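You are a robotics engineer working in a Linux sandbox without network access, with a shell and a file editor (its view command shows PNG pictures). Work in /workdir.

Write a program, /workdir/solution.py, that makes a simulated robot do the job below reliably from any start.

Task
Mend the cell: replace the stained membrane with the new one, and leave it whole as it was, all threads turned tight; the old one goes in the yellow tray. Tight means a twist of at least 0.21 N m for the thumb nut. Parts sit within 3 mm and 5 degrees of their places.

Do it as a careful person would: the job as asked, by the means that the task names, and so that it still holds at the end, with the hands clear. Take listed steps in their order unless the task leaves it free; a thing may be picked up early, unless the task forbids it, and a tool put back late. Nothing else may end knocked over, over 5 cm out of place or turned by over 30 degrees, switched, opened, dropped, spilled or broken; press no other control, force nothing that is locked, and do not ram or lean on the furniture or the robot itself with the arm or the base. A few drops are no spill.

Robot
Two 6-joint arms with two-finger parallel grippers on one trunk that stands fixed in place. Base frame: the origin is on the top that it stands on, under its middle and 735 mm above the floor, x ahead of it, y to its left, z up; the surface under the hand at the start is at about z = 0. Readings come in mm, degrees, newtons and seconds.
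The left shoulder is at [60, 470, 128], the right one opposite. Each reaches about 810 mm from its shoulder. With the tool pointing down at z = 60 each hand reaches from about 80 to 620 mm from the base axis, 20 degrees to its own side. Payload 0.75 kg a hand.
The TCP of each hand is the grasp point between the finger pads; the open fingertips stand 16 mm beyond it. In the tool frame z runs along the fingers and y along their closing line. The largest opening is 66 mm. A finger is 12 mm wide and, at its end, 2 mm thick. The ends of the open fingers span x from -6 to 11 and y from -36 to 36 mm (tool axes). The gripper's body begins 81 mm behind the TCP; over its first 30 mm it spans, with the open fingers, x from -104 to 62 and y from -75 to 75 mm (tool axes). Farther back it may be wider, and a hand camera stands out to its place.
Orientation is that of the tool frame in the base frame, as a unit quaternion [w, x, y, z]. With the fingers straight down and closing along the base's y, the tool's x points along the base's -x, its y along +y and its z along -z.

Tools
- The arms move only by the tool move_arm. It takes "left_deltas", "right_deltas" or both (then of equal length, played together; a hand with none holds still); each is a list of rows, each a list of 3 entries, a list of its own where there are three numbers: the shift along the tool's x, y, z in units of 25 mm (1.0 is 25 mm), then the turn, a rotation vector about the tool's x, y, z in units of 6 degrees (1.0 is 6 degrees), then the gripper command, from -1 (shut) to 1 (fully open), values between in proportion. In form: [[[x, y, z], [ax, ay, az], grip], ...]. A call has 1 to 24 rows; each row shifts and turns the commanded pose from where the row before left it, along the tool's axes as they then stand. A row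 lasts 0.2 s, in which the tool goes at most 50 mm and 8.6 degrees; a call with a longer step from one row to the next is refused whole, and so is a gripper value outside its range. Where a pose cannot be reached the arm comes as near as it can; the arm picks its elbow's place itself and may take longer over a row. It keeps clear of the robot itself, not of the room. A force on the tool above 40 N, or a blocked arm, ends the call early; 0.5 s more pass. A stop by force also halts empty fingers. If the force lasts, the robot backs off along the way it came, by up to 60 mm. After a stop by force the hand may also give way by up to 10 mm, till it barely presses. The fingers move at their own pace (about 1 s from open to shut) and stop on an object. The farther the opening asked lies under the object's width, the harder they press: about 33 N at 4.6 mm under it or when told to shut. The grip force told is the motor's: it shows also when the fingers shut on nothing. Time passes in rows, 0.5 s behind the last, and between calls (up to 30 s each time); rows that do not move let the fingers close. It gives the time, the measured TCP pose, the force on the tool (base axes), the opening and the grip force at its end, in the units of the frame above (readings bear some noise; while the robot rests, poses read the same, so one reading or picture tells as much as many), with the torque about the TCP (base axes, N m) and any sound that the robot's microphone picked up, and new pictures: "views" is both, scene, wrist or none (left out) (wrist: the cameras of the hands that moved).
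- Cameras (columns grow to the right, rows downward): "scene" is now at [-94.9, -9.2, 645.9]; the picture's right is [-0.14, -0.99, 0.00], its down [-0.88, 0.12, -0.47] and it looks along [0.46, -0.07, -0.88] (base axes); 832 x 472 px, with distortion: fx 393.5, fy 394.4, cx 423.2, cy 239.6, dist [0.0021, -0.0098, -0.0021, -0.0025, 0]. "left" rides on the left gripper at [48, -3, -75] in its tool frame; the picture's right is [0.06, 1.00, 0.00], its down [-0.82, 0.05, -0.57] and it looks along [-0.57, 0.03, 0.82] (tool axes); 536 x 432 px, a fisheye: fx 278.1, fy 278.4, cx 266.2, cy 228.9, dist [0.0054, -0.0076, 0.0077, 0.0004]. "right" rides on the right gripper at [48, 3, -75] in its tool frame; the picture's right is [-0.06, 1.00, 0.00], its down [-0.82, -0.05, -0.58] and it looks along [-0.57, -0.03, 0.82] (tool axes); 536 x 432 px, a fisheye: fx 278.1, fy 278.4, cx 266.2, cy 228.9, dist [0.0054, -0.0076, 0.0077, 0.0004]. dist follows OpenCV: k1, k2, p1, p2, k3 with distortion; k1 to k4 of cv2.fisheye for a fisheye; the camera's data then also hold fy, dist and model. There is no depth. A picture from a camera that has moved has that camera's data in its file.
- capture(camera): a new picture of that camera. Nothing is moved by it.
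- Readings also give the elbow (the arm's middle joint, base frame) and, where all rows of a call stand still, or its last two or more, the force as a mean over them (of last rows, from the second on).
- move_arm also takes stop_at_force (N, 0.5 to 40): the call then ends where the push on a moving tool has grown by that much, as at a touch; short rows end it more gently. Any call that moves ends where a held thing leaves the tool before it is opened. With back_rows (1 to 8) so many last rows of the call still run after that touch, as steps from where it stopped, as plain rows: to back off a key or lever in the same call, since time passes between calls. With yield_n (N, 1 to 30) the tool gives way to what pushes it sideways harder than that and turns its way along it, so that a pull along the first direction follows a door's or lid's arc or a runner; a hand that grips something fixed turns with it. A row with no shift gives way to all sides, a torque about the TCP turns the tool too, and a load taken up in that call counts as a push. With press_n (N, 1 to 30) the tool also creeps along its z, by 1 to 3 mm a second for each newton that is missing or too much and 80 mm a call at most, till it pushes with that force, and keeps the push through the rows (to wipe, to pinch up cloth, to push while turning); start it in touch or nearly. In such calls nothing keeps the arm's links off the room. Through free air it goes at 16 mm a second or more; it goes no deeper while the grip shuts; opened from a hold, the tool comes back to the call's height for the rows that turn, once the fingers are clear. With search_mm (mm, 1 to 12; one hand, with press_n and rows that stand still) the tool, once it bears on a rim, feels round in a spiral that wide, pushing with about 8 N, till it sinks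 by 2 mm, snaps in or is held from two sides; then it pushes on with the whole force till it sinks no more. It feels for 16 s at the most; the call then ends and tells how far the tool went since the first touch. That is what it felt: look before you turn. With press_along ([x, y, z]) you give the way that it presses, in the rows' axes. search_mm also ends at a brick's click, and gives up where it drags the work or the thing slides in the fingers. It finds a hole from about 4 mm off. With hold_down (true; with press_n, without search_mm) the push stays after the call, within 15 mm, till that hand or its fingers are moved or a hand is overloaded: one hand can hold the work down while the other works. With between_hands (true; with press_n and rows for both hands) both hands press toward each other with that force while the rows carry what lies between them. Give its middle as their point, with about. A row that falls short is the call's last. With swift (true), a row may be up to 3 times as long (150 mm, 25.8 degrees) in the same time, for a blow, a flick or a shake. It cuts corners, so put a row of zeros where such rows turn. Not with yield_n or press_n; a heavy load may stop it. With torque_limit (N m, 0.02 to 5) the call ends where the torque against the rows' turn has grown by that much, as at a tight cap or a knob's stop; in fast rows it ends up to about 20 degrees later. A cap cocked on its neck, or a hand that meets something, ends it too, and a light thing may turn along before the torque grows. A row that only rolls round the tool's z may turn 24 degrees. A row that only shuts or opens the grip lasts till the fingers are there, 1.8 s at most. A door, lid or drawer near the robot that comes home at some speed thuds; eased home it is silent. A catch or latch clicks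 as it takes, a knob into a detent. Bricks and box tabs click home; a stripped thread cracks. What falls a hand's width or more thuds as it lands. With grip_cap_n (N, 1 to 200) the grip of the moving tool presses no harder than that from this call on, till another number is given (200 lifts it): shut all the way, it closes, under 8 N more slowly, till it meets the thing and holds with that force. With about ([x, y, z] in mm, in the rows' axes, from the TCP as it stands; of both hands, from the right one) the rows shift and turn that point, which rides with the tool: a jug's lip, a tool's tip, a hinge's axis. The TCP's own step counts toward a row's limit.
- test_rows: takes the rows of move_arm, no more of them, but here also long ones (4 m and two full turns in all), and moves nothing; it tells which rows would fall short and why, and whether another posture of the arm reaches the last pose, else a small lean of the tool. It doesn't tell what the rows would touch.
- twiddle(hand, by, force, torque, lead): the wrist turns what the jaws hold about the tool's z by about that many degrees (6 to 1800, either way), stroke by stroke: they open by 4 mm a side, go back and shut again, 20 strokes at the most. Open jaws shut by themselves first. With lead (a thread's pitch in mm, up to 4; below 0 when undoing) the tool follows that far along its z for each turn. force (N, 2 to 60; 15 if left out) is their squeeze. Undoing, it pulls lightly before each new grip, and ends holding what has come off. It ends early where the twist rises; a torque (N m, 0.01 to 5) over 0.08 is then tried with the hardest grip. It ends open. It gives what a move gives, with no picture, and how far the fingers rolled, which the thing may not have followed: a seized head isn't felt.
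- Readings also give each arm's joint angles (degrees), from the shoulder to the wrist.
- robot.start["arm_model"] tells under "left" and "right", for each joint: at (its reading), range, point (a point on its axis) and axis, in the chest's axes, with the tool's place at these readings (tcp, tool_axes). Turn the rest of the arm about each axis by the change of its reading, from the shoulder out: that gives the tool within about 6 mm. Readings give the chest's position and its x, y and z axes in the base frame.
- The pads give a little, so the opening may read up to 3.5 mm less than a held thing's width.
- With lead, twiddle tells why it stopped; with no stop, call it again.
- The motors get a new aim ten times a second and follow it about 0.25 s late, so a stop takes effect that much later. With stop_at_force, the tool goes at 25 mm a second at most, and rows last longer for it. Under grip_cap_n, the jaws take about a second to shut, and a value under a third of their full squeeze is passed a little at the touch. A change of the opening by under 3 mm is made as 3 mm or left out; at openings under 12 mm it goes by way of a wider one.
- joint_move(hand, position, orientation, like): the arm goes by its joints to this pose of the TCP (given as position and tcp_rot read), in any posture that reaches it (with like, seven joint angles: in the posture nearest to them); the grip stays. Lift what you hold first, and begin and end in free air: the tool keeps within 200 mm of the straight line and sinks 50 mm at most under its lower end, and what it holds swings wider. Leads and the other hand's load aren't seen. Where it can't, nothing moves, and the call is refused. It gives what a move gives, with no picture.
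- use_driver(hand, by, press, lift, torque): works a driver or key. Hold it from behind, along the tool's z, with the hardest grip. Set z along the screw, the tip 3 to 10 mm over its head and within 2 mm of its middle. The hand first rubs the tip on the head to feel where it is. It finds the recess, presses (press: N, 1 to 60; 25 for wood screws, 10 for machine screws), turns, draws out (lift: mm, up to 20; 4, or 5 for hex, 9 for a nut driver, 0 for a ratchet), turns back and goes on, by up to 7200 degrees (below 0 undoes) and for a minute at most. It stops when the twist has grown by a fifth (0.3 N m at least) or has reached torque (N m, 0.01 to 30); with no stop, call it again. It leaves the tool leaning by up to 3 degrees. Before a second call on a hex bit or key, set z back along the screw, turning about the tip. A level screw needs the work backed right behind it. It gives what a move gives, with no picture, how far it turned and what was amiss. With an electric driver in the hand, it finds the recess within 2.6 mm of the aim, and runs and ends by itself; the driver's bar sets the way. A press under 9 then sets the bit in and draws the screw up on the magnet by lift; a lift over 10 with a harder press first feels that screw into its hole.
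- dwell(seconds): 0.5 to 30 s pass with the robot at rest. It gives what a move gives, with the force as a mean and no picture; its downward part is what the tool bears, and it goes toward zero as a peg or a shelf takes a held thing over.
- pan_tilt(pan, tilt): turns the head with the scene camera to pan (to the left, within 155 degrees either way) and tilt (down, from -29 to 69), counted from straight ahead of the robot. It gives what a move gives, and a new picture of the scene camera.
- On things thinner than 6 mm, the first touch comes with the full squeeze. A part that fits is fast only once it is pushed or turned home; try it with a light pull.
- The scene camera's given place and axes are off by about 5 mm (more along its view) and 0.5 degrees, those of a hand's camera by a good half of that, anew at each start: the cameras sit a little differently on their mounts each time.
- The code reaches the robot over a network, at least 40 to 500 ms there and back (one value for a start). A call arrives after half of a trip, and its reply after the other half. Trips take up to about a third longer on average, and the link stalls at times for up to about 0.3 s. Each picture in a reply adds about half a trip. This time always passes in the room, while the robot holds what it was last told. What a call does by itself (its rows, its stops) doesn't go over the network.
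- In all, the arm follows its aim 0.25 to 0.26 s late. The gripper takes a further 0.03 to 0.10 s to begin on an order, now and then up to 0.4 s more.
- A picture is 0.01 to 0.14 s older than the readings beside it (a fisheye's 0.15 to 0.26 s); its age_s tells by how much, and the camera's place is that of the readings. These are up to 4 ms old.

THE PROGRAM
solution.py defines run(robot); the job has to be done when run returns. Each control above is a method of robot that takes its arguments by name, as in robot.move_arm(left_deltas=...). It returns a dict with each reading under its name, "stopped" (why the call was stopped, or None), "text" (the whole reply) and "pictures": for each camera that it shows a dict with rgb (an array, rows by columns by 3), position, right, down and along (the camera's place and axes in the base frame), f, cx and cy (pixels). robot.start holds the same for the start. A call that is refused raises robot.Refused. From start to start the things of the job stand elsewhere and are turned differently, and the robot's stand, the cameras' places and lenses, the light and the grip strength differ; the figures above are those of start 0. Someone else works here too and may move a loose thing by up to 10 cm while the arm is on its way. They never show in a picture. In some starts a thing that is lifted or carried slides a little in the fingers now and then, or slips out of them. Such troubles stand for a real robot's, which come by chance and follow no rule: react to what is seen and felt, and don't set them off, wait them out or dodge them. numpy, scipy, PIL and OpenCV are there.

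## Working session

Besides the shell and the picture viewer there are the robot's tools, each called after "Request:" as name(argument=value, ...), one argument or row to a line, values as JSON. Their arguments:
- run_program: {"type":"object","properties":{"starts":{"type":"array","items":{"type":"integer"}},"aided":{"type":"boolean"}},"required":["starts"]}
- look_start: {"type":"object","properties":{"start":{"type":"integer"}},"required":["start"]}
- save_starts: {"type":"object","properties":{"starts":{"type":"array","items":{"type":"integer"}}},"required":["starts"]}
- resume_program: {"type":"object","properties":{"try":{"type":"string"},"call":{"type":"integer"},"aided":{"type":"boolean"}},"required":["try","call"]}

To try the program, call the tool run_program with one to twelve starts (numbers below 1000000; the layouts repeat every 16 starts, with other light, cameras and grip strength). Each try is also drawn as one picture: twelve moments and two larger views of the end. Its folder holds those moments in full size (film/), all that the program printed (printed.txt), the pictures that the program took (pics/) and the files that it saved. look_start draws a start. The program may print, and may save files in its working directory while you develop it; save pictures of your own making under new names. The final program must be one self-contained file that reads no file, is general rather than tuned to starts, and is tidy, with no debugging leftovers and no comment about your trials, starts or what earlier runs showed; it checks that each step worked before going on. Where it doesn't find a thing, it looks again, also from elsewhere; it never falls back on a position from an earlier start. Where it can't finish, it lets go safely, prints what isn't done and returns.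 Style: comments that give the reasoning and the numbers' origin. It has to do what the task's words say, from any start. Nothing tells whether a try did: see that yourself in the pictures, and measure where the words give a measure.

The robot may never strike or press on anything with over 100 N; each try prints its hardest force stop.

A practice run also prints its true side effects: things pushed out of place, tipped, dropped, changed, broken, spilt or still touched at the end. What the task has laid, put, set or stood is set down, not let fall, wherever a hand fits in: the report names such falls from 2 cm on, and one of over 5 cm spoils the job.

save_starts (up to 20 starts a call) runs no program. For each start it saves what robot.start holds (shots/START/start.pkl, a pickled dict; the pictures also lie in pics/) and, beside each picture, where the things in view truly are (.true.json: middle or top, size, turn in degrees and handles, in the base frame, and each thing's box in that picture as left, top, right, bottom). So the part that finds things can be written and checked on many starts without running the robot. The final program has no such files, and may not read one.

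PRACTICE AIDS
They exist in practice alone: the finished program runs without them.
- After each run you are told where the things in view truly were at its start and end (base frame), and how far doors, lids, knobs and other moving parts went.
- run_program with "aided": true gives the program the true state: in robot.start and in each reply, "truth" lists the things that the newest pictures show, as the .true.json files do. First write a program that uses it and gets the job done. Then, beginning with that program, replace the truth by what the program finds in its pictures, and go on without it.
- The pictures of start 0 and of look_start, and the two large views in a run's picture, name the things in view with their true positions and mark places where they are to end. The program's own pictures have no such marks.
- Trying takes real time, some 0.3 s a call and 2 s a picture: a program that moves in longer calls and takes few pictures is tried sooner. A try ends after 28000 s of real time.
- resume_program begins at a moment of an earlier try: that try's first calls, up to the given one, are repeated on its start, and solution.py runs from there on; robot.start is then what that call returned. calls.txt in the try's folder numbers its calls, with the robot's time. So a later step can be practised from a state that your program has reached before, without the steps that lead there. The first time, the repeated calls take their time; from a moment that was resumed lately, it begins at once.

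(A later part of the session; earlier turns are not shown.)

Request:
run_program(
  starts=[2000,2001,2002,2003,2004,2005,2006,2007,2008,2009,2010,2011],
)

```text
start 2000: the program ran to its end; ended at 1325 s after 591 calls; force stops 0; side effects: none; picture: runs/047_start2000/film.png
truly, at the start (base frame, mm): new membrane middle [153.0, 152.0, 21.0], turned -56.0 degrees; seal frame middle [310.0, -65.0, 51.0], turned -90.0 degrees; feed spacer middle [310.0, -65.0, 57.0], turned -90.0 degrees; cover block middle [310.0, -65.0, 69.0], turned -90.0 degrees; clamp plate middle [310.0, -65.0, 81.0], turned -90.0 degrees; thumb nut middle [310.0, -13.0, 93.0], turned -90.0 degrees; thumb nut middle [310.0, -117.0, 93.0], turned -90.0 degrees; stained membrane middle [310.0, -65.0, 45.0], turned -90.0 degrees; yellow tray inside top [230.0, -300.0, 4.0], turned -90.0 degrees; cell leaflet middle [488.0, -63.0, 133.0], turned -89.0 degrees; tray middle [230.0, -300.0, 14.0], turned -90.0 degrees; membrane rest middle [153.0, 152.0, 9.0], turned -56.0 degrees; model leaflet middle [620.0, -391.0, 133.0], turned 0.0 degrees; oxygen stem middle [318.0, -600.0, 53.0], turned 90.0 degrees; oxygen stem middle [382.0, -600.0, 53.0], turned 90.0 degrees; oxygen stem middle [255.0, -600.0, 53.0], turned 90.0 degrees
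truly, at the end (base frame, mm): new membrane middle [310.0, -65.0, 45.0], turned -90.0 degrees; seal frame middle [309.0, -66.0, 51.0], turned -90.0 degrees; feed spacer middle [311.0, -64.0, 57.0], turned -90.0 degrees; cover block middle [310.0, -65.0, 69.0], turned -90.0 degrees; clamp plate middle [310.0, -64.0, 81.0], turned -90.0 degrees; thumb nut middle [310.0, -13.0, 93.0], turned -113.0 degrees; thumb nut middle [310.0, -117.0, 93.0], turned -108.0 degrees; stained membrane middle [233.0, -295.0, 7.0], turned -90.0 degrees; yellow tray inside top [233.0, -300.0, 4.0], turned -90.0 degrees; tray middle [233.0, -300.0, 14.0], turned -90.0 degrees; desiccant pot middle [300.0, 470.0, 10.0], turned 175.0 degrees; membrane rest middle [153.0, 152.0, 9.0], turned -56.0 degrees; oxygen stem middle [255.0, -600.0, 53.0], turned 90.0 degrees; oxygen stem middle [318.0, -600.0, 53.0], turned 90.0 degrees; powder tin middle [300.0, 590.0, 10.0], turned -170.0 degrees; oxygen stem middle [382.0, -600.0, 53.0], turned 90.0 degrees
truly, parts that move: brown sample box right front ear turns from 90 (shut) to 0 (open) degrees: -0 at the start, -0 to -0 on the way, -0 at the end; brown sample box inner wall turns from 90 (shut) to 0 (open) degrees: 0 at the start, 0 to 0 on the way, 0 at the end
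The cell is mended.

start 2001: the simulator could not run this start; take another

start 2002: the program ran to its end; ended at 1342 s after 598 calls; force stops 0; side effects: none; picture: runs/047_start2002/film.png
truly, at the start (base frame, mm): new membrane middle [132.0, 50.0, 21.0], turned -59.0 degrees; seal frame middle [310.0, -65.0, 51.0], turned -90.0 degrees; feed spacer middle [310.0, -65.0, 57.0], turned -90.0 degrees; cover block middle [310.0, -65.0, 69.0], turned -90.0 degrees; clamp plate middle [310.0, -65.0, 81.0], turned -90.0 degrees; thumb nut middle [310.0, -13.0, 93.0], turned -90.0 degrees; thumb nut middle [310.0, -117.0, 93.0], turned -90.0 degrees; stained membrane middle [310.0, -65.0, 45.0], turned -90.0 degrees; yellow tray inside top [230.0, -300.0, 4.0], turned -90.0 degrees; cell leaflet middle [506.0, -63.0, 133.0], turned -91.0 degrees; membrane rest middle [132.0, 50.0, 9.0], turned -59.0 degrees; tray middle [230.0, -300.0, 14.0], turned -90.0 degrees; box leaflet middle [620.0, 261.0, 133.0], turned -180.0 degrees; oxygen stem middle [318.0, -600.0, 53.0], turned 90.0 degrees; oxygen stem middle [255.0, -600.0, 53.0], turned 90.0 degrees; oxygen stem middle [382.0, -600.0, 53.0], turned 90.0 degrees
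truly, at the end (base frame, mm): new membrane middle [310.0, -66.0, 45.0], turned -90.0 degrees; seal frame middle [310.0, -64.0, 51.0], turned -90.0 degrees; feed spacer middle [310.0, -65.0, 57.0], turned -90.0 degrees; cover block middle [310.0, -65.0, 69.0], turned -90.0 degrees; clamp plate middle [309.0, -65.0, 81.0], turned -90.0 degrees; thumb nut middle [310.0, -13.0, 93.0], turned -130.0 degrees; thumb nut middle [310.0, -117.0, 93.0], turned -105.0 degrees; stained membrane middle [229.0, -294.0, 7.0], turned -91.0 degrees; yellow tray inside top [227.0, -298.0, 4.0], turned -90.0 degrees; tray middle [227.0, -298.0, 14.0], turned -90.0 degrees; desiccant pot middle [300.0, 470.0, 10.0], turned 175.0 degrees; oxygen stem middle [255.0, -600.0, 53.0], turned 90.0 degrees; oxygen stem middle [318.0, -600.0, 53.0], turned 90.0 degrees; brown sample box right front ear middle [456.0, 414.0, 2.0], turned to -0.0 degrees (shut 90.0, open 0.0); powder tin middle [300.0, 590.0, 10.0], turned -170.0 degrees; oxygen stem middle [382.0, -600.0, 53.0], turned 90.0 degrees
truly, parts that move: brown sample box right front ear turns from 90 (shut) to 0 (open) degrees: -0 at the start, -0 to -0 on the way, -0 at the end; brown sample box inner wall turns from 90 (shut) to 0 (open) degrees: 0 at the start, 0 to 0 on the way, 0 at the end
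The cell is mended.

start 2003: the program ran to its end; ended at 1453 s after 602 calls; force stops 0; side effects: none; picture: runs/047_start2003/film.png
truly, at the start (base frame, mm): new membrane middle [215.0, 335.0, 21.0], turned -109.0 degrees; seal frame middle [260.0, 85.0, 51.0], turned -90.0 degrees; feed spacer middle [260.0, 85.0, 57.0], turned -90.0 degrees; cover block middle [260.0, 85.0, 69.0], turned -90.0 degrees; clamp plate middle [260.0, 85.0, 81.0], turned -90.0 degrees; thumb nut middle [260.0, 137.0, 93.0], turned -90.0 degrees; thumb nut middle [260.0, 33.0, 93.0], turned -90.0 degrees; stained membrane middle [260.0, 85.0, 45.0], turned -90.0 degrees; yellow tray inside top [180.0, -150.0, 4.0], turned -90.0 degrees; cell leaflet middle [454.0, 85.0, 133.0], turned -90.0 degrees; tray middle [180.0, -150.0, 14.0], turned -90.0 degrees; model leaflet middle [570.0, -241.0, 133.0], turned 0.0 degrees; membrane rest middle [215.0, 335.0, 9.0], turned -109.0 degrees; box leaflet middle [570.0, 412.0, 133.0], turned -180.0 degrees; oxygen stem middle [332.0, -450.0, 53.0], turned 90.0 degrees; oxygen stem middle [395.0, -450.0, 53.0], turned 90.0 degrees
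truly, at the end (base frame, mm): new membrane middle [259.0, 85.0, 45.0], turned -90.0 degrees; seal frame middle [260.0, 86.0, 51.0], turned -90.0 degrees; feed spacer middle [260.0, 85.0, 57.0], turned -90.0 degrees; cover block middle [261.0, 85.0, 69.0], turned -90.0 degrees; clamp plate middle [259.0, 86.0, 81.0], turned -90.0 degrees; thumb nut middle [260.0, 137.0, 93.0], turned -176.0 degrees; thumb nut middle [260.0, 33.0, 93.0], turned -163.0 degrees; stained membrane middle [179.0, -146.0, 7.0], turned -90.0 degrees; yellow tray inside top [180.0, -150.0, 4.0], turned -90.0 degrees; oxygen stem middle [205.0, -450.0, 53.0], turned 90.0 degrees; oxygen stem middle [269.0, -450.0, 53.0], turned 90.0 degrees; membrane rest middle [215.0, 335.0, 9.0], turned -109.0 degrees; oxygen stem middle [332.0, -450.0, 53.0], turned 90.0 degrees; spacer tube middle [202.0, -530.0, 44.0], turned 0.0 degrees; spacer tube middle [251.0, -530.0, 44.0], turned 0.0 degrees; oxygen stem middle [395.0, -450.0, 53.0], turned 90.0 degrees
truly, parts that move: brown sample box right front ear turns from 90 (shut) to 0 (open) degrees: -0 at the start, -0 to -0 on the way, -0 at the end
The cell is mended.

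start 2004: the program ran to its end; ended at 1438 s after 645 calls; force stops 0; side effects: none; picture: runs/047_start2004/film.png
truly, at the start (base frame, mm): new membrane middle [223.0, 315.0, 21.0], turned -102.0 degrees; seal frame middle [310.0, 35.0, 51.0], turned -90.0 degrees; feed spacer middle [310.0, 35.0, 57.0], turned -90.0 degrees; cover block middle [310.0, 35.0, 69.0], turned -90.0 degrees; clamp plate middle [310.0, 35.0, 81.0], turned -90.0 degrees; thumb nut middle [310.0, 87.0, 93.0], turned -90.0 degrees; thumb nut middle [310.0, -17.0, 93.0], turned -90.0 degrees; stained membrane middle [310.0, 35.0, 45.0], turned -90.0 degrees; yellow tray inside top [230.0, -200.0, 4.0], turned -90.0 degrees; cell leaflet middle [504.0, 35.0, 133.0], turned -90.0 degrees; tray middle [230.0, -200.0, 14.0], turned -90.0 degrees; membrane rest middle [223.0, 315.0, 9.0], turned -102.0 degrees; model leaflet middle [620.0, -291.0, 133.0], turned 0.0 degrees; box leaflet middle [620.0, 362.0, 133.0], turned -180.0 degrees; oxygen stem middle [319.0, -500.0, 53.0], turned 90.0 degrees; oxygen stem middle [382.0, -500.0, 53.0], turned 90.0 degrees
truly, at the end (base frame, mm): new membrane middle [310.0, 36.0, 45.0], turned -90.0 degrees; seal frame middle [310.0, 34.0, 51.0], turned -90.0 degrees; feed spacer middle [310.0, 34.0, 57.0], turned -90.0 degrees; cover block middle [310.0, 36.0, 69.0], turned -90.0 degrees; clamp plate middle [309.0, 36.0, 81.0], turned -90.0 degrees; thumb nut middle [310.0, 87.0, 93.0], turned 173.0 degrees; thumb nut middle [310.0, -17.0, 93.0], turned -127.0 degrees; stained membrane middle [231.0, -198.0, 7.0], turned -90.0 degrees; yellow tray inside top [230.0, -200.0, 4.0], turned -90.0 degrees; membrane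 rest middle [223.0, 315.0, 9.0], turned -102.0 degrees; oxygen stem middle [255.0, -500.0, 53.0], turned 90.0 degrees; oxygen stem middle [319.0, -500.0, 53.0], turned 90.0 degrees; tray middle [230.0, -200.0, 14.0], turned -90.0 degrees; oxygen stem middle [382.0, -500.0, 53.0], turned 90.0 degrees; spacer tube middle [252.0, -580.0, 44.0], turned 0.0 degrees; spacer tube middle [301.0, -580.0, 44.0], turned 0.0 degrees
truly, parts that move: brown sample box right front ear turns from 90 (shut) to 0 (open) degrees: -0 at the start, -0 to -0 on the way, -0 at the end; brown sample box inner wall turns from 90 (shut) to 0 (open) degrees: 0 at the start, 0 to 0 on the way, 0 at the end
The cell is mended.

start 2005: the program ran to its end; ended at 1720 s after 630 calls; force stops 0; side effects: none; picture: runs/047_start2005/film.png
truly, at the start (base frame, mm): new membrane middle [84.0, 194.0, 21.0], turned -127.0 degrees; seal frame middle [260.0, -15.0, 51.0], turned -90.0 degrees; feed spacer middle [260.0, -15.0, 57.0], turned -90.0 degrees; cover block middle [260.0, -15.0, 69.0], turned -90.0 degrees; clamp plate middle [260.0, -15.0, 81.0], turned -90.0 degrees; thumb nut middle [260.0, 37.0, 93.0], turned -90.0 degrees; thumb nut middle [260.0, -67.0, 93.0], turned -90.0 degrees; stained membrane middle [260.0, -15.0, 45.0], turned -90.0 degrees; yellow tray inside top [180.0, -250.0, 4.0], turned -90.0 degrees; cell leaflet middle [424.0, -14.0, 133.0], turned -92.0 degrees; tray middle [180.0, -250.0, 14.0], turned -90.0 degrees; model leaflet middle [570.0, -341.0, 133.0], turned 0.0 degrees; membrane rest middle [84.0, 194.0, 9.0], turned -127.0 degrees; oxygen stem middle [332.0, -550.0, 53.0], turned 90.0 degrees; oxygen stem middle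 [395.0, -550.0, 53.0], turned 90.0 degrees; oxygen stem middle [268.0, -550.0, 53.0], turned 90.0 degrees
truly, at the end (base frame, mm): new membrane middle [260.0, -16.0, 45.0], turned -90.0 degrees; seal frame middle [260.0, -14.0, 51.0], turned -90.0 degrees; feed spacer middle [260.0, -15.0, 57.0], turned -90.0 degrees; cover block middle [260.0, -16.0, 69.0], turned -90.0 degrees; clamp plate middle [260.0, -16.0, 81.0], turned -90.0 degrees; thumb nut middle [260.0, 37.0, 93.0], turned -165.0 degrees; thumb nut middle [260.0, -67.0, 93.0], turned -117.0 degrees; stained membrane middle [181.0, -247.0, 7.0], turned -90.0 degrees; yellow tray inside top [180.0, -250.0, 4.0], turned -90.0 degrees; tray middle [180.0, -250.0, 14.0], turned -90.0 degrees; oxygen stem middle [205.0, -550.0, 53.0], turned 90.0 degrees; oxygen stem middle [268.0, -550.0, 53.0], turned 90.0 degrees; membrane rest middle [84.0, 194.0, 9.0], turned -127.0 degrees; desiccant pot middle [250.0, 520.0, 10.0], turned 175.0 degrees; oxygen stem middle [332.0, -550.0, 53.0], turned 90.0 degrees; oxygen stem middle [395.0, -550.0, 53.0], turned 90.0 degrees
truly, parts that move: brown sample box right front ear turns from 90 (shut) to 0 (open) degrees: -0 at the start, -0 to -0 on the way, -0 at the end; brown sample box inner wall turns from 90 (shut) to 0 (open) degrees: 0 at the start, 0 to 0 on the way, 0 at the end; brown sample box wall top turns from 90 (shut) to 0 (open) degrees: -0 at the start, -0 to -0 on the way, -0 at the end
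The cell is mended.

start 2006: the program ran to its end; ended at 1313 s after 617 calls; force stops 0; side effects: none; picture: runs/047_start2006/film.png
truly, at the start (base frame, mm): new membrane middle [246.0, 262.0, 21.0], turned -94.0 degrees; seal frame middle [310.0, 35.0, 51.0], turned -90.0 degrees; feed spacer middle [310.0, 35.0, 57.0], turned -90.0 degrees; cover block middle [310.0, 35.0, 69.0], turned -90.0 degrees; clamp plate middle [310.0, 35.0, 81.0], turned -90.0 degrees; thumb nut middle [310.0, 87.0, 93.0], turned -90.0 degrees; thumb nut middle [310.0, -17.0, 93.0], turned -90.0 degrees; stained membrane middle [310.0, 35.0, 45.0], turned -90.0 degrees; yellow tray inside top [230.0, -200.0, 4.0], turned -90.0 degrees; cell leaflet middle [481.0, 36.0, 133.0], turned -92.0 degrees; membrane rest middle [246.0, 262.0, 9.0], turned -94.0 degrees; tray middle [230.0, -200.0, 14.0], turned -90.0 degrees; box leaflet middle [620.0, 361.0, 133.0], turned -180.0 degrees
truly, at the end (base frame, mm): new membrane middle [310.0, 36.0, 45.0], turned -90.0 degrees; seal frame middle [310.0, 35.0, 51.0], turned -90.0 degrees; feed spacer middle [310.0, 36.0, 57.0], turned -90.0 degrees; cover block middle [309.0, 36.0, 69.0], turned -90.0 degrees; clamp plate middle [310.0, 36.0, 81.0], turned -90.0 degrees; thumb nut middle [310.0, 87.0, 93.0], turned -178.0 degrees; thumb nut middle [310.0, -17.0, 93.0], turned -117.0 degrees; stained membrane middle [229.0, -197.0, 7.0], turned -90.0 degrees; yellow tray inside top [230.0, -200.0, 4.0], turned -90.0 degrees; oxygen stem middle [255.0, -500.0, 53.0], turned 90.0 degrees; membrane rest middle [246.0, 262.0, 9.0], turned -94.0 degrees; oxygen stem middle [318.0, -500.0, 53.0], turned 90.0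 degrees; tray middle [230.0, -200.0, 14.0], turned -90.0 degrees; oxygen stem middle [382.0, -500.0, 53.0], turned 90.0 degrees; spacer tube middle [252.0, -580.0, 44.0], turned 0.0 degrees; spacer tube middle [301.0, -580.0, 44.0], turned 0.0 degrees
truly, parts that move: brown sample box right front ear turns from 90 (shut) to 0 (open) degrees: -0 at the start, -0 to -0 on the way, -0 at the end; brown sample box inner wall turns from 90 (shut) to 0 (open) degrees: 0 at the start, 0 to 0 on the way, 0 at the end
The cell is mended.

start 2007: the program ran to its end; ended at 1437 s after 601 calls; force stops 0; side effects: none; picture: runs/047_start2007/film.png
truly, at the start (base frame, mm): new membrane middle [162.0, 220.0, 21.0], turned -77.0 degrees; seal frame middle [260.0, 35.0, 51.0], turned -90.0 degrees; feed spacer middle [260.0, 35.0, 57.0], turned -90.0 degrees; cover block middle [260.0, 35.0, 69.0], turned -90.0 degrees; clamp plate middle [260.0, 35.0, 81.0], turned -90.0 degrees; thumb nut middle [260.0, 87.0, 93.0], turned -90.0 degrees; thumb nut middle [260.0, -17.0, 93.0], turned -90.0 degrees; stained membrane middle [260.0, 35.0, 45.0], turned -90.0 degrees; yellow tray inside top [180.0, -200.0, 4.0], turned -90.0 degrees; cell leaflet middle [454.0, 35.0, 133.0], turned -90.0 degrees; tray middle [180.0, -200.0, 14.0], turned -90.0 degrees; membrane rest middle [162.0, 220.0, 9.0], turned -77.0 degrees; model leaflet middle [570.0, -291.0, 133.0], turned 0.0 degrees; box leaflet middle [570.0, 361.0, 133.0], turned -180.0 degrees; oxygen stem middle [332.0, -500.0, 53.0], turned 90.0 degrees
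truly, at the end (base frame, mm): new membrane middle [260.0, 35.0, 45.0], turned -90.0 degrees; seal frame middle [260.0, 36.0, 51.0], turned -90.0 degrees; feed spacer middle [261.0, 34.0, 57.0], turned -90.0 degrees; cover block middle [260.0, 36.0, 69.0], turned -90.0 degrees; clamp plate middle [260.0, 34.0, 81.0], turned -90.0 degrees; thumb nut middle [260.0, 87.0, 93.0], turned -178.0 degrees; thumb nut middle [260.0, -17.0, 93.0], turned -120.0 degrees; stained membrane middle [180.0, -192.0, 7.0], turned -90.0 degrees; yellow tray inside top [176.0, -198.0, 4.0], turned -90.0 degrees; oxygen stem middle [205.0, -500.0, 53.0], turned 90.0 degrees; oxygen stem middle [268.0, -500.0, 53.0], turned 90.0 degrees; oxygen stem middle [332.0, -500.0, 53.0], turned 90.0 degrees; tray middle [176.0, -198.0, 14.0], turned -90.0 degrees; membrane rest middle [162.0, 220.0, 9.0], turned -77.0 degrees; oxygen stem middle [395.0, -500.0, 53.0], turned 90.0 degrees; spacer tube middle [202.0, -580.0, 44.0], turned 0.0 degrees
truly, parts that move: brown sample box right front ear turns from 90 (shut) to 0 (open) degrees: -0 at the start, -0 to -0 on the way, -0 at the end; brown sample box inner wall turns from 90 (shut) to 0 (open) degrees: 0 at the start, 0 to 0 on the way, 0 at the end
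The cell is mended.

start 2008: the program ran to its end; ended at 1469 s after 634 calls; force stops 0; side effects: none; picture: runs/047_start2008/film.png
truly, at the start (base frame, mm): new membrane middle [185.0, 268.0, 21.0], turned -68.0 degrees; seal frame middle [310.0, 35.0, 51.0], turned -90.0 degrees; feed spacer middle [310.0, 35.0, 57.0], turned -90.0 degrees; cover block middle [310.0, 35.0, 69.0], turned -90.0 degrees; clamp plate middle [310.0, 35.0, 81.0], turned -90.0 degrees; thumb nut middle [310.0, 87.0, 93.0], turned -90.0 degrees; thumb nut middle [310.0, -17.0, 93.0], turned -90.0 degrees; stained membrane middle [310.0, 35.0, 45.0], turned -90.0 degrees; yellow tray inside top [230.0, -200.0, 4.0], turned -90.0 degrees; cell leaflet middle [504.0, 35.0, 133.0], turned -90.0 degrees; tray middle [230.0, -200.0, 14.0], turned -90.0 degrees; membrane rest middle [185.0, 268.0, 9.0], turned -68.0 degrees; model leaflet middle [620.0, -291.0, 133.0], turned 0.0 degrees; box leaflet middle [620.0, 361.0, 133.0], turned -180.0 degrees; oxygen stem middle [318.0, -500.0, 53.0], turned 90.0 degrees; oxygen stem middle [382.0, -500.0, 53.0], turned 90.0 degrees
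truly, at the end (base frame, mm): new membrane middle [310.0, 36.0, 45.0], turned -90.0 degrees; seal frame middle [310.0, 35.0, 51.0], turned -90.0 degrees; feed spacer middle [310.0, 34.0, 57.0], turned -90.0 degrees; cover block middle [310.0, 35.0, 69.0], turned -90.0 degrees; clamp plate middle [309.0, 36.0, 81.0], turned -90.0 degrees; thumb nut middle [310.0, 87.0, 93.0], turned -177.0 degrees; thumb nut middle [310.0, -17.0, 93.0], turned -117.0 degrees; stained membrane middle [230.0, -195.0, 7.0], turned -90.0 degrees; yellow tray inside top [229.0, -200.0, 4.0], turned -90.0 degrees; oxygen stem middle [255.0, -500.0, 53.0], turned 90.0 degrees; membrane rest middle [185.0, 268.0, 9.0], turned -68.0 degrees; oxygen stem middle [318.0, -500.0, 53.0], turned 90.0 degrees; tray middle [229.0, -200.0, 14.0], turned -90.0 degrees; oxygen stem middle [382.0, -500.0, 53.0], turned 90.0 degrees; spacer tube middle [252.0, -580.0, 44.0], turned 0.0 degrees; spacer tube middle [301.0, -580.0, 44.0], turned 0.0 degrees
truly, parts that move: brown sample box right front ear turns from 90 (shut) to 0 (open) degrees: -0 at the start, -0 to -0 on the way, -0 at the end; brown sample box inner wall turns from 90 (shut) to 0 (open) degrees: 0 at the start, 0 to 0 on the way, 0 at the end
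The cell is mended.

start 2009: the program ran to its end; ended at 1579 s after 613 calls; force stops 0; side effects: none; picture: runs/047_start2009/film.png
truly, at the start (base frame, mm): new membrane middle [306.0, 328.0, 21.0], turned -112.0 degrees; seal frame middle [310.0, 35.0, 51.0], turned -90.0 degrees; feed spacer middle [310.0, 35.0, 57.0], turned -90.0 degrees; cover block middle [310.0, 35.0, 69.0], turned -90.0 degrees; clamp plate middle [310.0, 35.0, 81.0], turned -90.0 degrees; thumb nut middle [310.0, 87.0, 93.0], turned -90.0 degrees; thumb nut middle [310.0, -17.0, 93.0], turned -90.0 degrees; stained membrane middle [310.0, 35.0, 45.0], turned -90.0 degrees; yellow tray inside top [197.0, 75.0, 4.0], turned -94.0 degrees; membrane rest middle [306.0, 328.0, 9.0], turned -112.0 degrees; cell leaflet middle [504.0, 35.0, 133.0], turned -90.0 degrees; tray middle [197.0, 75.0, 14.0], turned -94.0 degrees; box leaflet middle [620.0, 361.0, 133.0], turned -180.0 degrees; brown sample box right front ear middle [456.0, 514.0, 2.0], turned to -0.0 degrees (shut 90.0, open 0.0); desiccant pot middle [300.0, 570.0, 10.0], turned 175.0 degrees; brown sample box right side middle [558.0, 514.0, 2.0], turned to -0.0 degrees (shut 90.0, open 0.0)
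truly, at the end (base frame, mm): new membrane middle [310.0, 36.0, 45.0], turned -90.0 degrees; seal frame middle [310.0, 35.0, 51.0], turned -90.0 degrees; feed spacer middle [310.0, 36.0, 57.0], turned -90.0 degrees; cover block middle [310.0, 36.0, 69.0], turned -90.0 degrees; clamp plate middle [310.0, 36.0, 81.0], turned -90.0 degrees; thumb nut middle [310.0, 87.0, 93.0], turned -176.0 degrees; thumb nut middle [310.0, -17.0, 93.0], turned -128.0 degrees; stained membrane middle [198.0, 70.0, 7.0], turned -94.0 degrees; yellow tray inside top [196.0, 75.0, 4.0], turned -94.0 degrees; oxygen stem middle [255.0, -500.0, 53.0], turned 90.0 degrees; oxygen stem middle [318.0, -500.0, 53.0], turned 90.0 degrees; membrane rest middle [306.0, 328.0, 9.0], turned -112.0 degrees; oxygen stem middle [382.0, -500.0, 53.0], turned 90.0 degrees; spacer tube middle [252.0, -580.0, 44.0], turned 0.0 degrees; spacer tube middle [301.0, -580.0, 44.0], turned 0.0 degrees; oxygen stem middle [445.0, -500.0, 53.0], turned 90.0 degrees
truly, parts that move: brown sample box right front ear turns from 90 (shut) to 0 (open) degrees: -0 at the start, -0 to -0 on the way, -0 at the end; brown sample box right side turns from 90 (shut) to 0 (open) degrees: -0 at the start, -0 to -0 on the way, -0 at the end; brown sample box inner wall turns from 90 (shut) to 0 (open) degrees: 0 at the start, 0 to 0 on the way, 0 at the end
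The cell is mended.

start 2010: the program ran to its end; ended at 1464 s after 654 calls; force stops 0; side effects: none; picture: runs/047_start2010/film.png
truly, at the start (base frame, mm): new membrane middle [117.0, 100.0, 21.0], turned -81.0 degrees; seal frame middle [310.0, -65.0, 51.0], turned -90.0 degrees; feed spacer middle [310.0, -65.0, 57.0], turned -90.0 degrees; cover block middle [310.0, -65.0, 69.0], turned -90.0 degrees; clamp plate middle [310.0, -65.0, 81.0], turned -90.0 degrees; thumb nut middle [310.0, -13.0, 93.0], turned -90.0 degrees; thumb nut middle [310.0, -117.0, 93.0], turned -90.0 degrees; stained membrane middle [310.0, -65.0, 45.0], turned -90.0 degrees; yellow tray inside top [230.0, -300.0, 4.0], turned -90.0 degrees; cell leaflet middle [504.0, -65.0, 133.0], turned -90.0 degrees; membrane rest middle [117.0, 100.0, 9.0], turned -81.0 degrees; tray middle [230.0, -300.0, 14.0], turned -90.0 degrees; oxygen stem middle [319.0, -600.0, 53.0], turned 90.0 degrees; oxygen stem middle [255.0, -600.0, 53.0], turned 90.0 degrees; oxygen stem middle [382.0, -600.0, 53.0], turned 90.0 degrees; model leaflet middle [620.0, -391.0, 133.0], turned 0.0 degrees
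truly, at the end (base frame, mm): new membrane middle [311.0, -64.0, 45.0], turned -90.0 degrees; seal frame middle [310.0, -65.0, 51.0], turned -90.0 degrees; feed spacer middle [311.0, -64.0, 57.0], turned -90.0 degrees; cover block middle [310.0, -65.0, 69.0], turned -90.0 degrees; clamp plate middle [310.0, -66.0, 81.0], turned -90.0 degrees; thumb nut middle [310.0, -13.0, 93.0], turned 138.0 degrees; thumb nut middle [310.0, -117.0, 93.0], turned -108.0 degrees; stained membrane middle [232.0, -294.0, 7.0], turned -90.0 degrees; yellow tray inside top [230.0, -300.0, 4.0], turned -90.0 degrees; tray middle [230.0, -300.0, 14.0], turned -90.0 degrees; desiccant pot middle [300.0, 470.0, 10.0], turned 175.0 degrees; oxygen stem middle [255.0, -600.0, 53.0], turned 90.0 degrees; oxygen stem middle [319.0, -600.0, 53.0], turned 90.0 degrees; membrane rest middle [117.0, 100.0, 9.0], turned -81.0 degrees; powder tin middle [300.0, 590.0, 10.0], turned -170.0 degrees; brown sample box right front ear middle [456.0, 415.0, 2.0], turned to -0.0 degrees (shut 90.0, open 0.0)
truly, parts that move: brown sample box right front ear turns from 90 (shut) to 0 (open) degrees: -0 at the start, -0 to -0 on the way, -0 at the end; brown sample box inner wall turns from 90 (shut) to 0 (open) degrees: 0 at the start, 0 to 0 on the way, 0 at the end; brown sample box wall top turns from 90 (shut) to 0 (open) degrees: -0 at the start, -0 to -0 on the way, -0 at the end
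Trouble while trying to put on the new membrane: the new membrane has not come free.
Trouble while trying to put on the cover block: stopped in row 6 (right hand): the held thing left the tool; the commanded pose is now the measured one.
The cell is mended.

start 2011: the program ran to its end; ended at 1485 s after 631 calls; force stops 0; side effects: none; picture: runs/047_start2011/film.png
truly, at the start (base frame, mm): new membrane middle [136.0, 170.0, 21.0], turned -124.0 degrees; seal frame middle [260.0, 35.0, 51.0], turned -90.0 degrees; feed spacer middle [260.0, 35.0, 57.0], turned -90.0 degrees; cover block middle [260.0, 35.0, 69.0], turned -90.0 degrees; clamp plate middle [260.0, 35.0, 81.0], turned -90.0 degrees; thumb nut middle [260.0, 87.0, 93.0], turned -90.0 degrees; thumb nut middle [260.0, -17.0, 93.0], turned -90.0 degrees; stained membrane middle [260.0, 35.0, 45.0], turned -90.0 degrees; yellow tray inside top [180.0, -200.0, 4.0], turned -90.0 degrees; cell leaflet middle [465.0, 37.0, 133.0], turned -89.0 degrees; tray middle [180.0, -200.0, 14.0], turned -90.0 degrees; membrane rest middle [136.0, 170.0, 9.0], turned -124.0 degrees; model leaflet middle [570.0, -291.0, 133.0], turned 0.0 degrees; box leaflet middle [570.0, 361.0, 133.0], turned -180.0 degrees; oxygen stem middle [332.0, -500.0, 53.0], turned 90.0 degrees; oxygen stem middle [268.0, -500.0, 53.0], turned 90.0 degrees
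truly, at the end (base frame, mm): new membrane middle [259.0, 35.0, 45.0], turned -90.0 degrees; seal frame middle [260.0, 34.0, 51.0], turned -90.0 degrees; feed spacer middle [259.0, 36.0, 57.0], turned -90.0 degrees; cover block middle [259.0, 36.0, 69.0], turned -90.0 degrees; clamp plate middle [261.0, 34.0, 81.0], turned -90.0 degrees; thumb nut middle [260.0, 87.0, 93.0], turned -173.0 degrees; thumb nut middle [260.0, -17.0, 93.0], turned -115.0 degrees; stained membrane middle [180.0, -193.0, 7.0], turned -90.0 degrees; yellow tray inside top [180.0, -200.0, 4.0], turned -90.0 degrees; oxygen stem middle [205.0, -500.0, 53.0], turned 90.0 degrees; oxygen stem middle [268.0, -500.0, 53.0], turned 90.0 degrees; oxygen stem middle [332.0, -500.0, 53.0], turned 90.0 degrees; tray middle [180.0, -200.0, 14.0], turned -90.0 degrees; membrane rest middle [136.0, 170.0, 9.0], turned -124.0 degrees; oxygen stem middle [395.0, -500.0, 53.0], turned 90.0 degrees; spacer tube middle [202.0, -580.0, 44.0], turned 0.0 degrees
truly, parts that move: brown sample box right front ear turns from 90 (shut) to 0 (open) degrees: -0 at the start, -0 to -0 on the way, -0 at the end; brown sample box inner wall turns from 90 (shut) to 0 (open) degrees: 0 at the start, 0 to 0 on the way, 0 at the end
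Trouble while trying to take off the clamp plate: the fingers do not get down beside the clamp plate.
The cell is mended.
```

```bash
cd /workdir; cat src/*.py | cmp - solution.py && echo same; cmp solution.py dev/solution_047.py && echo same047; python3 dev/lint.py; wc solution.py; ls runs | tail -15
```

```text
same
same047
undefined set()
unused defs set() unused attrs set() unused names {'MOST_TRIM', 'PER_ARM'}
unknown attrs set()
long lines []
 1845 11348 87052 solution.py
045_start1032
045_start1033
045_start1037
046_start1037
047_start2000
047_start2002
047_start2003
047_start2004
047_start2005
047_start2006
047_start2007
047_start2008
047_start2009
047_start2010
047_start2011
```

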